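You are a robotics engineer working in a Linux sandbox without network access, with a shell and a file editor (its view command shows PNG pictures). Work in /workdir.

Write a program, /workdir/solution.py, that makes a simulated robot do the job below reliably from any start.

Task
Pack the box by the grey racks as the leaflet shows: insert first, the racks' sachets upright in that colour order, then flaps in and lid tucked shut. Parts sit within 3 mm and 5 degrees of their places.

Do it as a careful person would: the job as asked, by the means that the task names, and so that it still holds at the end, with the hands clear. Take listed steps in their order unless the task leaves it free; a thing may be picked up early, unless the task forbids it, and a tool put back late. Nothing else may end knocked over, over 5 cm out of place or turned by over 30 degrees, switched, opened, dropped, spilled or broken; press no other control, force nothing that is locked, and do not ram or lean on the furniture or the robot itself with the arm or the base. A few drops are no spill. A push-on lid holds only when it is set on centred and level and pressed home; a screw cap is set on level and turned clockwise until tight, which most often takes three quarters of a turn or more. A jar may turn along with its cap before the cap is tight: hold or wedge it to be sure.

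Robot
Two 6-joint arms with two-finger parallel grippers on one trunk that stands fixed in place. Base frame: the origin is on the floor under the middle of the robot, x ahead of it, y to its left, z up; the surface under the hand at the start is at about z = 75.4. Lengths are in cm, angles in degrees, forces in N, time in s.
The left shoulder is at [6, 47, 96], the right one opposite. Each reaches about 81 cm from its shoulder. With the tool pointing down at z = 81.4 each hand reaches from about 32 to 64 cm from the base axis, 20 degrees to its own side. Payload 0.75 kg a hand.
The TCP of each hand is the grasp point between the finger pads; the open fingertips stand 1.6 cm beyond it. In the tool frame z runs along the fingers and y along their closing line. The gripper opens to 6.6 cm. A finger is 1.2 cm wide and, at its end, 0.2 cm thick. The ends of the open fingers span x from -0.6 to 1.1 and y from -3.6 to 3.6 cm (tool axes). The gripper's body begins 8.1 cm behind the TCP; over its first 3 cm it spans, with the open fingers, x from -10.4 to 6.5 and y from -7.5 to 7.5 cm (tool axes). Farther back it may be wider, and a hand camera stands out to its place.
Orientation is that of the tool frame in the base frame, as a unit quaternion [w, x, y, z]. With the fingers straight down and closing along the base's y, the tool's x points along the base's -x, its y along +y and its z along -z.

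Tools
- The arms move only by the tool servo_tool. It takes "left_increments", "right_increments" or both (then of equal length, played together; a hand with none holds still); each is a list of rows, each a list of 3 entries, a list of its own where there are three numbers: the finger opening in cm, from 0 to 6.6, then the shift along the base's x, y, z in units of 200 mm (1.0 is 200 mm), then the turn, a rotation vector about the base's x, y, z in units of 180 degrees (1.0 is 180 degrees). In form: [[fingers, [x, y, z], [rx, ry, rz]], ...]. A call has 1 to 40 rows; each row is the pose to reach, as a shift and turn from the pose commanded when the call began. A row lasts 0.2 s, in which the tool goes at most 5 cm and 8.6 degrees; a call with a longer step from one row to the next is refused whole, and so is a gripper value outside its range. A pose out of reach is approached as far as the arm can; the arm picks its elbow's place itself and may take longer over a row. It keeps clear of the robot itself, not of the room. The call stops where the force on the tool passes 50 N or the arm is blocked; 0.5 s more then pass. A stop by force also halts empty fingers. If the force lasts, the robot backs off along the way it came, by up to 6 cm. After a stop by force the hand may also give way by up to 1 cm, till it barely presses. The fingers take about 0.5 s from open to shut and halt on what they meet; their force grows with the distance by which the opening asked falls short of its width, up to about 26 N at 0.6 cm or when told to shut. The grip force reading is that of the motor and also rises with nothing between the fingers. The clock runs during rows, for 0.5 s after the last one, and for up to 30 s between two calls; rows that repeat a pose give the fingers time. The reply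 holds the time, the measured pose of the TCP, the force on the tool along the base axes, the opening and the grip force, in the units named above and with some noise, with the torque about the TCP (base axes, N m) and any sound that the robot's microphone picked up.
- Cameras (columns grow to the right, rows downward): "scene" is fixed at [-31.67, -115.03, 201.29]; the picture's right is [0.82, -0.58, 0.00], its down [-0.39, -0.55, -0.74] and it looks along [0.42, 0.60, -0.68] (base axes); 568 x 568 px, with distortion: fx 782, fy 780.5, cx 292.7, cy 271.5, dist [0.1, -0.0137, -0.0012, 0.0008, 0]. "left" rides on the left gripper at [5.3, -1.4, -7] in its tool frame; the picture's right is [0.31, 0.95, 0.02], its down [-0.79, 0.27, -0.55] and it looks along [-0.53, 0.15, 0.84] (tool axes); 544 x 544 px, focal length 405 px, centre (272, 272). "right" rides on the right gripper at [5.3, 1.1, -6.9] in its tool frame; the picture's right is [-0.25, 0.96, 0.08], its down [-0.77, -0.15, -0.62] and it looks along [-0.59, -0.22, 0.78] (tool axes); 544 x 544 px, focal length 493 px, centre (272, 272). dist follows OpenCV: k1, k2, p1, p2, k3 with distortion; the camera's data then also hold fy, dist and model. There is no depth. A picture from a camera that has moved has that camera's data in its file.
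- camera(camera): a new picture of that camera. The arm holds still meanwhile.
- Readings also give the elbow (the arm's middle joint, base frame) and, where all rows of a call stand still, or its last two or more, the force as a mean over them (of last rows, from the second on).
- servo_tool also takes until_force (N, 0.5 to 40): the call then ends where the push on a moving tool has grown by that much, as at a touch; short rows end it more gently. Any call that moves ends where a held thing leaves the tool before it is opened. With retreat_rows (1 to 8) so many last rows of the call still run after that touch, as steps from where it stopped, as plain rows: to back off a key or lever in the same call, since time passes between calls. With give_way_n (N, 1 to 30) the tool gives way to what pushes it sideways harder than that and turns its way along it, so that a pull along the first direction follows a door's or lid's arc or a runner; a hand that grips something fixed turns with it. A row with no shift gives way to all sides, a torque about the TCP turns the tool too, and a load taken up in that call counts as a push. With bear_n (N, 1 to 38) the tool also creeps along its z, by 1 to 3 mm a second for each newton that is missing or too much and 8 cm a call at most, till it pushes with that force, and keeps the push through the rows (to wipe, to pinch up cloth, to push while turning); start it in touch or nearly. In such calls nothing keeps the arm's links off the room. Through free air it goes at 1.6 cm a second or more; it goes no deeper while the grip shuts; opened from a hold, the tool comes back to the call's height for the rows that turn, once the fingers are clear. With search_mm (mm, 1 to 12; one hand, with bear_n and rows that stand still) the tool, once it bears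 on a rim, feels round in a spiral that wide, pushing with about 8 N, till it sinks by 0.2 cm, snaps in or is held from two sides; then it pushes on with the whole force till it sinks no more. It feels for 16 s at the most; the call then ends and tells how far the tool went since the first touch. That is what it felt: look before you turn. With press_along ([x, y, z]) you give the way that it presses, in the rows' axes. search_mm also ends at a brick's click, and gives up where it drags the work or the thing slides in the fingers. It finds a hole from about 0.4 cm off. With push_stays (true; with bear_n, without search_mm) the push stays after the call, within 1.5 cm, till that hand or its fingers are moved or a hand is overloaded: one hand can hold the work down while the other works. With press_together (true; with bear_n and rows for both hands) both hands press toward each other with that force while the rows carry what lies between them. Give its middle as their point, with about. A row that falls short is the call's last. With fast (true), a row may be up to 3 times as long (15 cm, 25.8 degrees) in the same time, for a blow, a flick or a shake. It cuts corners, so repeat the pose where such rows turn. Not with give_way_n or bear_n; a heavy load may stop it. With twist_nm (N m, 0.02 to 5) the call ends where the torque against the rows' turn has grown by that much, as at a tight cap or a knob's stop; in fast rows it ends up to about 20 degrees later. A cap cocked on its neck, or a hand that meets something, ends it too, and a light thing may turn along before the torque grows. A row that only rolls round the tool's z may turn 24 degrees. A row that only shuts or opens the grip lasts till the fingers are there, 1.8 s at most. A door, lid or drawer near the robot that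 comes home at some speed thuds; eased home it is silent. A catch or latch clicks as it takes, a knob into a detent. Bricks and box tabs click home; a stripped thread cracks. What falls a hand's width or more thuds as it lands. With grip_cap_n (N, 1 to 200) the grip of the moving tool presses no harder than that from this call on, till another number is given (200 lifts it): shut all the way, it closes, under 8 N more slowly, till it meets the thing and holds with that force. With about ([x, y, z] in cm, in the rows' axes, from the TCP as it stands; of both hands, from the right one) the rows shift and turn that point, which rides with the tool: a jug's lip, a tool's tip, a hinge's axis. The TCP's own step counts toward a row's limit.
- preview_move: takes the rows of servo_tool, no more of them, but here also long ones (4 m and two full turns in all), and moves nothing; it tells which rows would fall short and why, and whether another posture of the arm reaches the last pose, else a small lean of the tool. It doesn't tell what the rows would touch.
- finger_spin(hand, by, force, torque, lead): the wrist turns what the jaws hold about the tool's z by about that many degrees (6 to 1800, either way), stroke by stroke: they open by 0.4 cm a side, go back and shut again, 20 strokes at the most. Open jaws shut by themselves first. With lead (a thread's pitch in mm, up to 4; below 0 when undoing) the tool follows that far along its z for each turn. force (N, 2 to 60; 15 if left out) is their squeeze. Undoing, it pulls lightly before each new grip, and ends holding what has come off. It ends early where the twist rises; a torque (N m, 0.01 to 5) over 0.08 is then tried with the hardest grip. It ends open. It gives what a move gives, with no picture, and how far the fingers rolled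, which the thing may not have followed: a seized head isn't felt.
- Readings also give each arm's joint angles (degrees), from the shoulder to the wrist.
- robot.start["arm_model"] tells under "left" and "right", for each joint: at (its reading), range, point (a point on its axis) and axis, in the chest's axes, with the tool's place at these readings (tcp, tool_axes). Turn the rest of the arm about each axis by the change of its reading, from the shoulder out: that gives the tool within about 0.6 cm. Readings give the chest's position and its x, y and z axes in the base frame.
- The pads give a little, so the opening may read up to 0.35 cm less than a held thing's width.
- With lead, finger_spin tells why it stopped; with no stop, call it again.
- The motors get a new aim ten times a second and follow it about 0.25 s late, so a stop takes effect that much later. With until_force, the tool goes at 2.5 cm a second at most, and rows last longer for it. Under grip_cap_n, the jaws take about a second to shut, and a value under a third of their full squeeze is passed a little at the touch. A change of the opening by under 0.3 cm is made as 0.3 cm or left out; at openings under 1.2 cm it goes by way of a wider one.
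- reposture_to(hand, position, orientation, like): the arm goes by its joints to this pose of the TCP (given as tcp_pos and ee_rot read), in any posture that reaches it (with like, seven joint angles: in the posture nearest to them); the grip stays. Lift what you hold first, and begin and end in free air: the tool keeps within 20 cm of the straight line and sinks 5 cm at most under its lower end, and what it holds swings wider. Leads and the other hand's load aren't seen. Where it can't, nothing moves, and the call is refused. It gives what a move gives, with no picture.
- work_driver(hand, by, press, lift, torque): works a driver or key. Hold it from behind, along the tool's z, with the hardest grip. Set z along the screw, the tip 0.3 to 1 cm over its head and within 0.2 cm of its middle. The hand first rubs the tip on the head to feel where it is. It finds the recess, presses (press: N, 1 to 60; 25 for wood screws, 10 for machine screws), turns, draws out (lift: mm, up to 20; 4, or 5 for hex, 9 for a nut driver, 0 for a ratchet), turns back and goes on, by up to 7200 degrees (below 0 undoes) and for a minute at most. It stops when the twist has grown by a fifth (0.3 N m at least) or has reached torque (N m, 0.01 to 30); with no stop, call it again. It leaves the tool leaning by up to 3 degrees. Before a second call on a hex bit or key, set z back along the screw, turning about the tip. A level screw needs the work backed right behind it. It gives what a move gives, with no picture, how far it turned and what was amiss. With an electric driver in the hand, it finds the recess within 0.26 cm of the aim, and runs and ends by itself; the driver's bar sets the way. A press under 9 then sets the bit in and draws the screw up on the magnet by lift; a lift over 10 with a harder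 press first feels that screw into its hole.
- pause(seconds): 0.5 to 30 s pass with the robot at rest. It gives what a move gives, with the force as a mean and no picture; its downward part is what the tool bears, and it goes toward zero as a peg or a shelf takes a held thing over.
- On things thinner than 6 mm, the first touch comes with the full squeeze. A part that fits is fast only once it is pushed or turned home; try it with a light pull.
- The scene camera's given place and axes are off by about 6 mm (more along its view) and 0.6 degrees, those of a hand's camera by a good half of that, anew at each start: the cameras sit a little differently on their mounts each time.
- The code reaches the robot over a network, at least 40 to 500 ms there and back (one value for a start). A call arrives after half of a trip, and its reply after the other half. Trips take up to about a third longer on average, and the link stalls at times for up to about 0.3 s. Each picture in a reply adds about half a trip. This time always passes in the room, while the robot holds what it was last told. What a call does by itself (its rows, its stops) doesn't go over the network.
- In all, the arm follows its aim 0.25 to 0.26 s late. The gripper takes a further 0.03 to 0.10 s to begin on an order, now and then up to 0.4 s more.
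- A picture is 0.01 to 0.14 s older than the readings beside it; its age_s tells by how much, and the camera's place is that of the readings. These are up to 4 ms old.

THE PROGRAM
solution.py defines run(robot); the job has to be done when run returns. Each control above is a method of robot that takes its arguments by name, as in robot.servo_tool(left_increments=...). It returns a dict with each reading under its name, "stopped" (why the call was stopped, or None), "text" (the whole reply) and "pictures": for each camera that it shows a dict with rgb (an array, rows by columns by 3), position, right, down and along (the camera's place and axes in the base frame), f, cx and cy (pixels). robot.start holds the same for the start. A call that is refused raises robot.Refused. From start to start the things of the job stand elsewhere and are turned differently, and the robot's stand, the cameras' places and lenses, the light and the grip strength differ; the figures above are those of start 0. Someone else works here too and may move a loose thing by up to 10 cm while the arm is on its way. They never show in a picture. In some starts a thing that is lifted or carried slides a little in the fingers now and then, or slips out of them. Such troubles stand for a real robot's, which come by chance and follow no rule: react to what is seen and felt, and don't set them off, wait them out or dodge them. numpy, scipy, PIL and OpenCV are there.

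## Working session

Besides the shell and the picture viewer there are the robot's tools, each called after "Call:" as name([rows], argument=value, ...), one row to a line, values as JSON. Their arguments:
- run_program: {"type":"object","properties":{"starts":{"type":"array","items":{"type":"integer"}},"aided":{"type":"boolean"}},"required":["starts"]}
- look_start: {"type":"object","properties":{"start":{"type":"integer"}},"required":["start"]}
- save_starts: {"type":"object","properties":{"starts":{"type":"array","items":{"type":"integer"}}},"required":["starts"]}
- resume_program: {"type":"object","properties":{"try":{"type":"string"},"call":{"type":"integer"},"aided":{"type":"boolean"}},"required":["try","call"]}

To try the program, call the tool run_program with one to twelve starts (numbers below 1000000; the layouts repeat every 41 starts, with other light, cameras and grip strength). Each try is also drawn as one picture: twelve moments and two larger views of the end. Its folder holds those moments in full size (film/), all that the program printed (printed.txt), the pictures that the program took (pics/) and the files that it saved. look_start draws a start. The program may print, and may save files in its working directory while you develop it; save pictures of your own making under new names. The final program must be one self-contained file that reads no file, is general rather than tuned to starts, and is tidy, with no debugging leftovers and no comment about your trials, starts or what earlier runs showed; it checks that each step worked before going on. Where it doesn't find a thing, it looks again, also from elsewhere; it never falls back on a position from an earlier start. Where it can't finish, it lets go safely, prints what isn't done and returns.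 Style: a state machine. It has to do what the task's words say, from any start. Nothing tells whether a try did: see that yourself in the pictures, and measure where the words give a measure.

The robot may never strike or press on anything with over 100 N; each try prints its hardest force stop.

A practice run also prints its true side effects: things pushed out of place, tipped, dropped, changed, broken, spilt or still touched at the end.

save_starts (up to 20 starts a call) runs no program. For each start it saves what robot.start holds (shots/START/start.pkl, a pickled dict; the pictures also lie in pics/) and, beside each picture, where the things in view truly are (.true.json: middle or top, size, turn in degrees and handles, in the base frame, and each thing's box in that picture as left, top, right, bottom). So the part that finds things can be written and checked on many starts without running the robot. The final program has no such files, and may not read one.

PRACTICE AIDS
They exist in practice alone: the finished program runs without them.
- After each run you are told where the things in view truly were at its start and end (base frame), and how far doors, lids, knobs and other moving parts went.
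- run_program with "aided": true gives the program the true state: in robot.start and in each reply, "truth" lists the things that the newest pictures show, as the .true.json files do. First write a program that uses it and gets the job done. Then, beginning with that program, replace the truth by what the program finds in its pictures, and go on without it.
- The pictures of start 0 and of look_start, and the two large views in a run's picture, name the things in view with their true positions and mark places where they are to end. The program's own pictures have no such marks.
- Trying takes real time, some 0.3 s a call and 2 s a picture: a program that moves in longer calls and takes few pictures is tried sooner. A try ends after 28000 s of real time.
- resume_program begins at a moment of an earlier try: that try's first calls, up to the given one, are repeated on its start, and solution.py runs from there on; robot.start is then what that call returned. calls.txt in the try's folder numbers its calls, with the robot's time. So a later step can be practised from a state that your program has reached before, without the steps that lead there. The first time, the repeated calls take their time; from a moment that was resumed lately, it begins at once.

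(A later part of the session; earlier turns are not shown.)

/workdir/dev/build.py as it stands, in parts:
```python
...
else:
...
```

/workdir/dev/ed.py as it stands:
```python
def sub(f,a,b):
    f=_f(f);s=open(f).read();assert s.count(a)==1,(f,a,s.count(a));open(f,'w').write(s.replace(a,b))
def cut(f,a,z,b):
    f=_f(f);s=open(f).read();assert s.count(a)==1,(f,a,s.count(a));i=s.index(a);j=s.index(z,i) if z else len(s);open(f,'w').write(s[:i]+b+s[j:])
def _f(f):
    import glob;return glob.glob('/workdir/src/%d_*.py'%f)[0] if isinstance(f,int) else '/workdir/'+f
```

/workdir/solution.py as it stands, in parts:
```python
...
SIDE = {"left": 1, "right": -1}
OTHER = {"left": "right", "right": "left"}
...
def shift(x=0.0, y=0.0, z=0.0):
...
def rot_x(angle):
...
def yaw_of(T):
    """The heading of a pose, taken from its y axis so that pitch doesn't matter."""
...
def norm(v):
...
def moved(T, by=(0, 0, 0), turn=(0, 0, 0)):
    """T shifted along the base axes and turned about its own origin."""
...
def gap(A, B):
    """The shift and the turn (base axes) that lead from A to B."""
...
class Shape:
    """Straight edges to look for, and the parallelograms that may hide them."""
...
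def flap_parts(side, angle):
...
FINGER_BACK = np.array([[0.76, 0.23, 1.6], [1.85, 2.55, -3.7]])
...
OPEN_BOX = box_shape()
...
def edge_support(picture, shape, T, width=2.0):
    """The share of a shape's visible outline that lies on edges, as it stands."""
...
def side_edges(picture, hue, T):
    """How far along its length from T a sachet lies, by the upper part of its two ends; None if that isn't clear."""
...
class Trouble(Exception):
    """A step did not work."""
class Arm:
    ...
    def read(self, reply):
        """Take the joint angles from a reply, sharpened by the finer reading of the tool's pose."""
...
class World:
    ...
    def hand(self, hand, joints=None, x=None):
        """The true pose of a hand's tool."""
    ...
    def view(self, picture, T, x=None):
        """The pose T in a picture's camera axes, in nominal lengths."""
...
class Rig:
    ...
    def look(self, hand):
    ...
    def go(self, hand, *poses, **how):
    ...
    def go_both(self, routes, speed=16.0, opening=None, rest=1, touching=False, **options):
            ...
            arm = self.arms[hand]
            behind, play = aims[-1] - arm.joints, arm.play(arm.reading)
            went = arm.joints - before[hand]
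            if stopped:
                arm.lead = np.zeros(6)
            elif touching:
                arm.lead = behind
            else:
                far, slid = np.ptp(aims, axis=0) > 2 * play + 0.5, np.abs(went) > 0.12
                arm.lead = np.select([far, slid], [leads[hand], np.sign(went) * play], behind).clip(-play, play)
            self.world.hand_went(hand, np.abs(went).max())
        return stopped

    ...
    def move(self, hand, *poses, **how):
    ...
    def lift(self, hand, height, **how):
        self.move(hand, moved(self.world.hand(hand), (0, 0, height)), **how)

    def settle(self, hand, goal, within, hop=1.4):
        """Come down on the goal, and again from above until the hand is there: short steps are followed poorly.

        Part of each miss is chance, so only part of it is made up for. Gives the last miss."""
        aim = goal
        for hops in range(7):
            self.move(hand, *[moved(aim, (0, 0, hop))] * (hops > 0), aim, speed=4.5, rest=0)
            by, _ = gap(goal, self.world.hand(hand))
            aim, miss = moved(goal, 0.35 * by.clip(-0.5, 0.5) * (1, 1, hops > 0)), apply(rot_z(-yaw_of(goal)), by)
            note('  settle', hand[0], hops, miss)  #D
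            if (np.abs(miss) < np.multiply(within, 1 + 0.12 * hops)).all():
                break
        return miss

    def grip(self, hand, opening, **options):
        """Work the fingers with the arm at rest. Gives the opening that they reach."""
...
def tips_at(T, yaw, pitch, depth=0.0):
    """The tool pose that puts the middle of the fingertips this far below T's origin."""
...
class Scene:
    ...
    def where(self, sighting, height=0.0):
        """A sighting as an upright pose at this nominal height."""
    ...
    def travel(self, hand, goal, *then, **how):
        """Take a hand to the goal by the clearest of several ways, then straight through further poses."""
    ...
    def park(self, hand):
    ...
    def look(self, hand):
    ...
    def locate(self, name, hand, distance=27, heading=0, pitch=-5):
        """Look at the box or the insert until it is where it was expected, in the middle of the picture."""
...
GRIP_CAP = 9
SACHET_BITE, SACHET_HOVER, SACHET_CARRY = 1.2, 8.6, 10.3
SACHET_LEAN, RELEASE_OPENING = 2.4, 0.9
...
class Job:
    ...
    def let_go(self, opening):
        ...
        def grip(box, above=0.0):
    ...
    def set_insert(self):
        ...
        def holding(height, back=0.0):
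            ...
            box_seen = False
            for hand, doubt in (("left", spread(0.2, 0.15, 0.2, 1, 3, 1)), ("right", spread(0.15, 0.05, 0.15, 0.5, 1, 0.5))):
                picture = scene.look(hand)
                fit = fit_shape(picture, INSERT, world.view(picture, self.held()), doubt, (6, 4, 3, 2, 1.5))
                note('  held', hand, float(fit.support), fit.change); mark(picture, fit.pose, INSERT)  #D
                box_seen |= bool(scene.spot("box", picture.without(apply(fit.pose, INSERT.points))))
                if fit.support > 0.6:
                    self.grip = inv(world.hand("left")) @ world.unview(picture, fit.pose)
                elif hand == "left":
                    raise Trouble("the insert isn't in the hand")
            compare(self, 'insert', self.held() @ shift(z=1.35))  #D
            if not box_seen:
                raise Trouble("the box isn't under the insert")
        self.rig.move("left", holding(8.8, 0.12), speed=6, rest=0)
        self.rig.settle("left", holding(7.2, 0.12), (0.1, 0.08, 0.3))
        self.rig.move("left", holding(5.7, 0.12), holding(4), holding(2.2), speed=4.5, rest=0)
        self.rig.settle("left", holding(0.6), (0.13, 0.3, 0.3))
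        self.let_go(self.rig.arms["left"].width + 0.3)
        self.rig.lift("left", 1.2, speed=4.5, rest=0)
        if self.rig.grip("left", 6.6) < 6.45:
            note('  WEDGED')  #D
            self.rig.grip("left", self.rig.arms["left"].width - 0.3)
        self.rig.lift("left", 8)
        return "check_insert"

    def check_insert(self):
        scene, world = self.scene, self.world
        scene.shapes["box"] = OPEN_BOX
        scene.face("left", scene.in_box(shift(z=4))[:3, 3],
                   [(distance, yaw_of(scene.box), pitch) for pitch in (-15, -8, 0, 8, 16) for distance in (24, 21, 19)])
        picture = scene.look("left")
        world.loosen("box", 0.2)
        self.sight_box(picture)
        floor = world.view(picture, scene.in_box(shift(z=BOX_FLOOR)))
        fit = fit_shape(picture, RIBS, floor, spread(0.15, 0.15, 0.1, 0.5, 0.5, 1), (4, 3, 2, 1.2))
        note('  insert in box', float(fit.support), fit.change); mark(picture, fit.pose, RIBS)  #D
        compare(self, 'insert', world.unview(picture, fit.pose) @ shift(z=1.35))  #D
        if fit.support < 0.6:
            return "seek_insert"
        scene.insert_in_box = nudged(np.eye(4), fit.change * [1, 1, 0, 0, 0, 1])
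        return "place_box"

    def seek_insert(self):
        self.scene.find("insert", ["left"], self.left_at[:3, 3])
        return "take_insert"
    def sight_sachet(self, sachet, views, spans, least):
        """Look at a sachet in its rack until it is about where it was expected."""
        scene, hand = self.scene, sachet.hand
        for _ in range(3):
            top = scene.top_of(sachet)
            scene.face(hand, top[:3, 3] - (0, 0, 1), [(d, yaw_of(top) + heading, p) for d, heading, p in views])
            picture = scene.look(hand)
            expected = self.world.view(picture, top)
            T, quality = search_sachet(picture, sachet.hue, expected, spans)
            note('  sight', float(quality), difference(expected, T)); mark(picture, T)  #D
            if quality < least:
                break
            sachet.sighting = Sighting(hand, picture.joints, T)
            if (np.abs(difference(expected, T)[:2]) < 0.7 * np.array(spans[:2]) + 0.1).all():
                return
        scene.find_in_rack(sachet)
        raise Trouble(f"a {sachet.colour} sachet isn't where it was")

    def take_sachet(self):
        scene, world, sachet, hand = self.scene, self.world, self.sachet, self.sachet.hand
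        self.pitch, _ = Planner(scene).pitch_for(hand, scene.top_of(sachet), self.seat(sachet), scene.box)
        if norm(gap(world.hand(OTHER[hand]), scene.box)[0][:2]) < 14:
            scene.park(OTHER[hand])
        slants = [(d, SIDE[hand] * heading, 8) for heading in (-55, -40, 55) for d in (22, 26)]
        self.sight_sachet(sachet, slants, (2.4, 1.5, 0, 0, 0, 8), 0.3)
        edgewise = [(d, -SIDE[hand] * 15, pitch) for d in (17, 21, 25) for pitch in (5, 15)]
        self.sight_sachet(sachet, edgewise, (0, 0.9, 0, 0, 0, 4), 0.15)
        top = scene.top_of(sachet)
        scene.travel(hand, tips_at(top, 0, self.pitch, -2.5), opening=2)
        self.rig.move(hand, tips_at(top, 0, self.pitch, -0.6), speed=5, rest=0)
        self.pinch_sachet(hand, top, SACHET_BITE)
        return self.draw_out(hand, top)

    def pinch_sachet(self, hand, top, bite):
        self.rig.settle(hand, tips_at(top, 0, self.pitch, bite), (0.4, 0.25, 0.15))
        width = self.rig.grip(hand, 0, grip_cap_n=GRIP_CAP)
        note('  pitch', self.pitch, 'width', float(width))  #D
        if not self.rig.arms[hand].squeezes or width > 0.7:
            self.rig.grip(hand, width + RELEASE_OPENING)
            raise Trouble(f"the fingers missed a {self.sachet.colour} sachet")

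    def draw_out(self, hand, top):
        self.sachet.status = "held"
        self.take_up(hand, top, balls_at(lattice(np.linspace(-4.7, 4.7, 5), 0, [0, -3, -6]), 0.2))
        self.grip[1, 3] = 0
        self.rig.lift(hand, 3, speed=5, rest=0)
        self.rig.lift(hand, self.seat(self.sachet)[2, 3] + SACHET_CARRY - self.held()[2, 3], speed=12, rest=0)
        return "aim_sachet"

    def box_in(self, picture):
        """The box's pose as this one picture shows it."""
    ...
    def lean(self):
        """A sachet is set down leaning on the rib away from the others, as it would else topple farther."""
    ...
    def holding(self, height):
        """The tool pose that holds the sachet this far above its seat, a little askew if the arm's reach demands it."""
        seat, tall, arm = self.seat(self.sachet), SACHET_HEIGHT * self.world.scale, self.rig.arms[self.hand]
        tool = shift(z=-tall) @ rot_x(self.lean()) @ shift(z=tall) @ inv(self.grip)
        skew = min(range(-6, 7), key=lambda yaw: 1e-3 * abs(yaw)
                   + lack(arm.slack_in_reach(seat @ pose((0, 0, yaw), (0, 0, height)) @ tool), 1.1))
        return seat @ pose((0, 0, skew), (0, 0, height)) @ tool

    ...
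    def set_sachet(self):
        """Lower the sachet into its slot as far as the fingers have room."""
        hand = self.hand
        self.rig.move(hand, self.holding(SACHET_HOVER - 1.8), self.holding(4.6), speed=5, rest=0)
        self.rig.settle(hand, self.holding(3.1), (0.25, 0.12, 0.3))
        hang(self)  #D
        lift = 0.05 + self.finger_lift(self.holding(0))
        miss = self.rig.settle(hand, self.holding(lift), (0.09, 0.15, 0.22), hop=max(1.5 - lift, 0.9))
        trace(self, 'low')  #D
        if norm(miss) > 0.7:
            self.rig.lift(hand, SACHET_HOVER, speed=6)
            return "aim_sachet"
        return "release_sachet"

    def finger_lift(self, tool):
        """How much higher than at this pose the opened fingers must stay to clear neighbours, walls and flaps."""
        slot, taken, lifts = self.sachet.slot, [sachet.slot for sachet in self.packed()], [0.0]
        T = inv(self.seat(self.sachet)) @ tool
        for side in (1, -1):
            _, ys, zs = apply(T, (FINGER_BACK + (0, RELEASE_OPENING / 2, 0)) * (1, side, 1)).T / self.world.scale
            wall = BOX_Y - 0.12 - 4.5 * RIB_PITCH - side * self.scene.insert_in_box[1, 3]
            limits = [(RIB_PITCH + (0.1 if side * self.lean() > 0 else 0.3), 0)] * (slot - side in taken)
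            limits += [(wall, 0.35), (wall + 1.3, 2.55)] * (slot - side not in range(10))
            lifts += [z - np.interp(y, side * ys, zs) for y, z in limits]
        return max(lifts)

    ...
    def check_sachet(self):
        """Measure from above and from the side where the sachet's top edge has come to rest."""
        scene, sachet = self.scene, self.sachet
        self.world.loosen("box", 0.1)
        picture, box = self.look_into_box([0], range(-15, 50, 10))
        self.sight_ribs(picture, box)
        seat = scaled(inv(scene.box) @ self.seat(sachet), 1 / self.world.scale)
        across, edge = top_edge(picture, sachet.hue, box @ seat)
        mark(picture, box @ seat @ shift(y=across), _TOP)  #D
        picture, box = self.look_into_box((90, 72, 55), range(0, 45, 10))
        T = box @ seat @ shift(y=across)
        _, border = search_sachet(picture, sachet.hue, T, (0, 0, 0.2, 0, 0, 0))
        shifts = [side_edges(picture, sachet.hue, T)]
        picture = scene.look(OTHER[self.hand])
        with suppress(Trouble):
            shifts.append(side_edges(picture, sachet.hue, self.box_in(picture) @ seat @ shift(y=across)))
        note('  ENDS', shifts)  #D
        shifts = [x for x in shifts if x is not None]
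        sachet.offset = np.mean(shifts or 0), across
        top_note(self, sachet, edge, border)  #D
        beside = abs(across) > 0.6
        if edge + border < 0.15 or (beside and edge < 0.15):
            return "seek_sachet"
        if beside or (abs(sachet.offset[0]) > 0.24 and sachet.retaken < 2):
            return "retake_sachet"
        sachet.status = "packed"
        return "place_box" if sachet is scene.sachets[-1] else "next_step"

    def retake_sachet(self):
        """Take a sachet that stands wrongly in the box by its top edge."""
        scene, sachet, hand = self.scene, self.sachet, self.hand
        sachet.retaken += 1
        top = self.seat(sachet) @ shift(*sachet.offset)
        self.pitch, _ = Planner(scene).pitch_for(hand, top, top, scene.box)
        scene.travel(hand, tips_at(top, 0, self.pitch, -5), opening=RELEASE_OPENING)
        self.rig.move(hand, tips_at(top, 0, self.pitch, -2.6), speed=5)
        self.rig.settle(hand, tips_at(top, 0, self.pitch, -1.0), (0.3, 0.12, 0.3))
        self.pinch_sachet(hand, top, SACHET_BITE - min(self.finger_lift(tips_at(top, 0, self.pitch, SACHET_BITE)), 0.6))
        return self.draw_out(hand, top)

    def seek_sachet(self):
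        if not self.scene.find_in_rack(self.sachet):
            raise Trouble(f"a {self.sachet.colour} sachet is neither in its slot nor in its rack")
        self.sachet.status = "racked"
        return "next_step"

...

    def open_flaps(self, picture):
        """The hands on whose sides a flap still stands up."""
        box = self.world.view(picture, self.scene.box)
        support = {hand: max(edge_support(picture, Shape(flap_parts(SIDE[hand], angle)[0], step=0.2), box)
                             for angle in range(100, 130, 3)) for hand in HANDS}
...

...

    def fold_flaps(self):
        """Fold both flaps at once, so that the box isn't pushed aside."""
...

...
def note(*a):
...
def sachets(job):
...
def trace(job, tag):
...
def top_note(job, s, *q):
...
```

```bash
cd /workdir && cp -r src out/src_059 && python3 - <<'EOF'
exec(open('dev/ed.py').read())
# lead estimator
sub(40,"""                far, slid = np.ptp(aims, axis=0) > 2 * play + 0.5, np.abs(went) > 0.12
""","""                far = np.ptp(aims, axis=0) > 2 * play + 0.5
                slid = np.abs(went) > np.where(np.sign(went) * behind > -0.3 * play, 0.12, 0.3)
""")
sub(40,"""        self.move(hand, moved(self.world.hand(hand), (0, 0, height)), **how)
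""","""        \"\"\"Raise a hand; one that was pressing on something takes more than one go.\"\"\"
        goal = moved(self.world.hand(hand), (0, 0, height))
        for _ in range(4):
            self.move(hand, goal, **how)
            if goal[2, 3] - self.world.hand(hand)[2, 3] < 0.3 + 0.1 * height:
                return
            note('  RELIFT', float(height), float(goal[2, 3] - self.world.hand(hand)[2, 3]))  #D
""")
sub(40,"""        aim = goal
        for hops in range(7):""","""        aim, held_up = goal, 0
        for hops in range(7):""")
sub(40,"""            if (np.abs(miss) < np.multiply(within, 1 + 0.12 * hops)).all():
                break""","""            held_up += miss[2] > 0.7
            if held_up == 2 or (np.abs(miss) < np.multiply(within, 1 + 0.12 * hops)).all():
                break""")
# sachets
sub(70,"SACHET_BITE, SACHET_HOVER, SACHET_CARRY = 1.2, 8.6, 10.3","SACHET_BITE, SACHET_HOVER, SACHET_CARRY = 1.35, 8.6, 10.3")
cut(70,"    def pinch_sachet(self","    def draw_out(",'''    def pinch_sachet(self, hand, top):
        """Pinch a sachet below its thin seal, going deeper if the fingers find no thickness."""
        for bite in (SACHET_BITE, SACHET_BITE + 0.5):
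            self.rig.settle(hand, tips_at(top, 0, self.pitch, bite), (0.4, 0.25, 0.15))
            width = self.rig.grip(hand, 0, grip_cap_n=GRIP_CAP)
            note('  pitch', self.pitch, 'width', float(width))  #D
            if self.rig.arms[hand].squeezes and width < 0.7:
                return
            if self.rig.grip(hand, width + RELEASE_OPENING) < width + 0.4:
                self.rig.grip(hand, 2.5)
        raise Trouble(f"the fingers missed the {self.sachet.colour} sachet")

''')
sub(70,"self.pinch_sachet(hand, top, SACHET_BITE)\n","self.pinch_sachet(hand, top)\n")
sub(70,"self.pinch_sachet(hand, top, SACHET_BITE - min(self.finger_lift(tips_at(top, 0, self.pitch, SACHET_BITE)), 0.6))","self.pinch_sachet(hand, top)")
sub(70,"""        lift = 0.05 + self.finger_lift(self.holding(0))
""","""        lift = 0.05 + min(self.finger_lift(self.holding(0)), 0.7)
""")
sub(70,"(FINGER_BACK + (0, RELEASE_OPENING / 2, 0))","(FINGER_BACK + (0, 0.25, 0))")
sub(70,'"""How much higher than at this pose the opened fingers must stay','"""How much higher than at this pose the fingers must stay')
sub(70,"""        trace(self, 'low')  #D
""","""        trace(self, 'low'); self.rig.look(OTHER[hand])  #D
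""")
sub(70,"tool = shift(z=-tall) @ rot_x(self.lean())","tool = shift(0.04, 0, -tall) @ rot_x(self.lean())")
cut(70,"        shifts = [side_edges(picture, sachet.hue, T)]","        top_note(",'''        shifts = [side_edges(picture, sachet.hue, T), None]
        picture = scene.look(OTHER[self.hand])
        with suppress(Trouble):
            shifts[1] = side_edges(picture, sachet.hue, self.box_in(picture) @ seat @ shift(y=across))
        note('  ENDS', shifts)  #D
        seen = [(x, weight) for x, weight in zip(shifts + [0], (1, 3, 0.3)) if x is not None]
        sachet.offset = np.average([x for x, _ in seen], weights=[weight for _, weight in seen]), across
''')
sub(70,"abs(sachet.offset[0]) > 0.24 and","abs(sachet.offset[0]) > 0.2 and")
sub(70,'f"a {sachet.colour} sachet isn\'t where it was"','f"the {sachet.colour} sachet isn\'t where it was"')
sub(70,'f"a {self.sachet.colour} sachet is neither','f"the {self.sachet.colour} sachet is neither')
# flaps
cut(70,"    def open_flaps(self","    def fold_flaps(",'''    def flap_stands(self, picture, side):
        box = self.world.view(picture, self.scene.box)
        folded, standing = (max(edge_support(picture, Shape(flap_parts(side, angle)[0], step=0.2), box) for angle in angles)
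                            for angles in (range(25, 55, 3), range(100, 155, 3)))
        note('  flaps', side, float(folded), float(standing))  #D
        return standing > 0.55 and folded < 0.71

    def check_flaps(self):
        scene = self.scene
        scene.park("right")
        scene.locate("box", "left", 26, yaw_of(scene.box), 0)
        sachets(self)  #D
        if scene.shapes["box"] is OPEN_BOX:
            return "fold_flaps"
        picture = scene.look("left")
        doubtful = [side for side in SIDE.values() if self.flap_stands(picture, side)]
        if doubtful:
            scene.park("left")
            scene.locate("box", "right", 29, yaw_of(scene.box), 0)
            picture = scene.look("right")
            scene.park("right")
        return "fold_flaps" if any(self.flap_stands(picture, side) for side in doubtful) else "lower_lid"

''')
# insert
cut(70,'''        self.rig.move("left", holding(5.7, 0.12), holding(4), holding(2.2), speed=4.5, rest=0)''',"    def check_insert(",'''        self.rig.move("left", holding(5.7, 0.12), holding(4), holding(2.2), speed=4.5, rest=0)
        miss, _ = gap(holding(2.2), world.hand("left"))
        if norm(miss) > 0.9 or norm(self.rig.settle("left", holding(0.6), (0.13, 0.3, 0.3))) > 0.9:
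            self.rig.lift("left", 9, speed=6)
            return "return_insert"
        self.drop_insert()
        return "check_insert"

    def drop_insert(self):
        """Let the insert go, working the fingers until it no longer hangs on them by its ribs."""
        arm = self.rig.arms["left"]
        self.let_go(arm.width + 0.3)
        self.rig.lift("left", 1.2, speed=4.5, rest=0)
        for _ in range(5):
            if self.rig.grip("left", 6.6) > 6.45:
                break
            note('  WEDGED')  #D
            self.rig.grip("left", arm.width - 0.4)
        self.rig.lift("left", 8)

    def return_insert(self):
        """Set an insert that has turned in the fingers back on the table, to take it anew."""
        self.scene.park("right")
        self.scene.travel("left", moved(self.taken_at, (0, 0, 8)), speed=10)
        self.rig.go("left", moved(self.taken_at, (0, 0, 0.4)), speed=4)
        self.drop_insert()
        return "seek_insert"

''')
sub(70,'''                elif hand == "left":
                    raise Trouble("the insert isn't in the hand")''','''                elif hand == "left" and self.rig.arms[hand].squeezes:
                    return "return_insert"
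                elif hand == "left":
                    raise Trouble("the insert isn't in the hand")''')
EOF
python3 dev/build.py && python3 dev/lint.py; cp solution.py out/sol_060.py
```

```text
[] 2110
```

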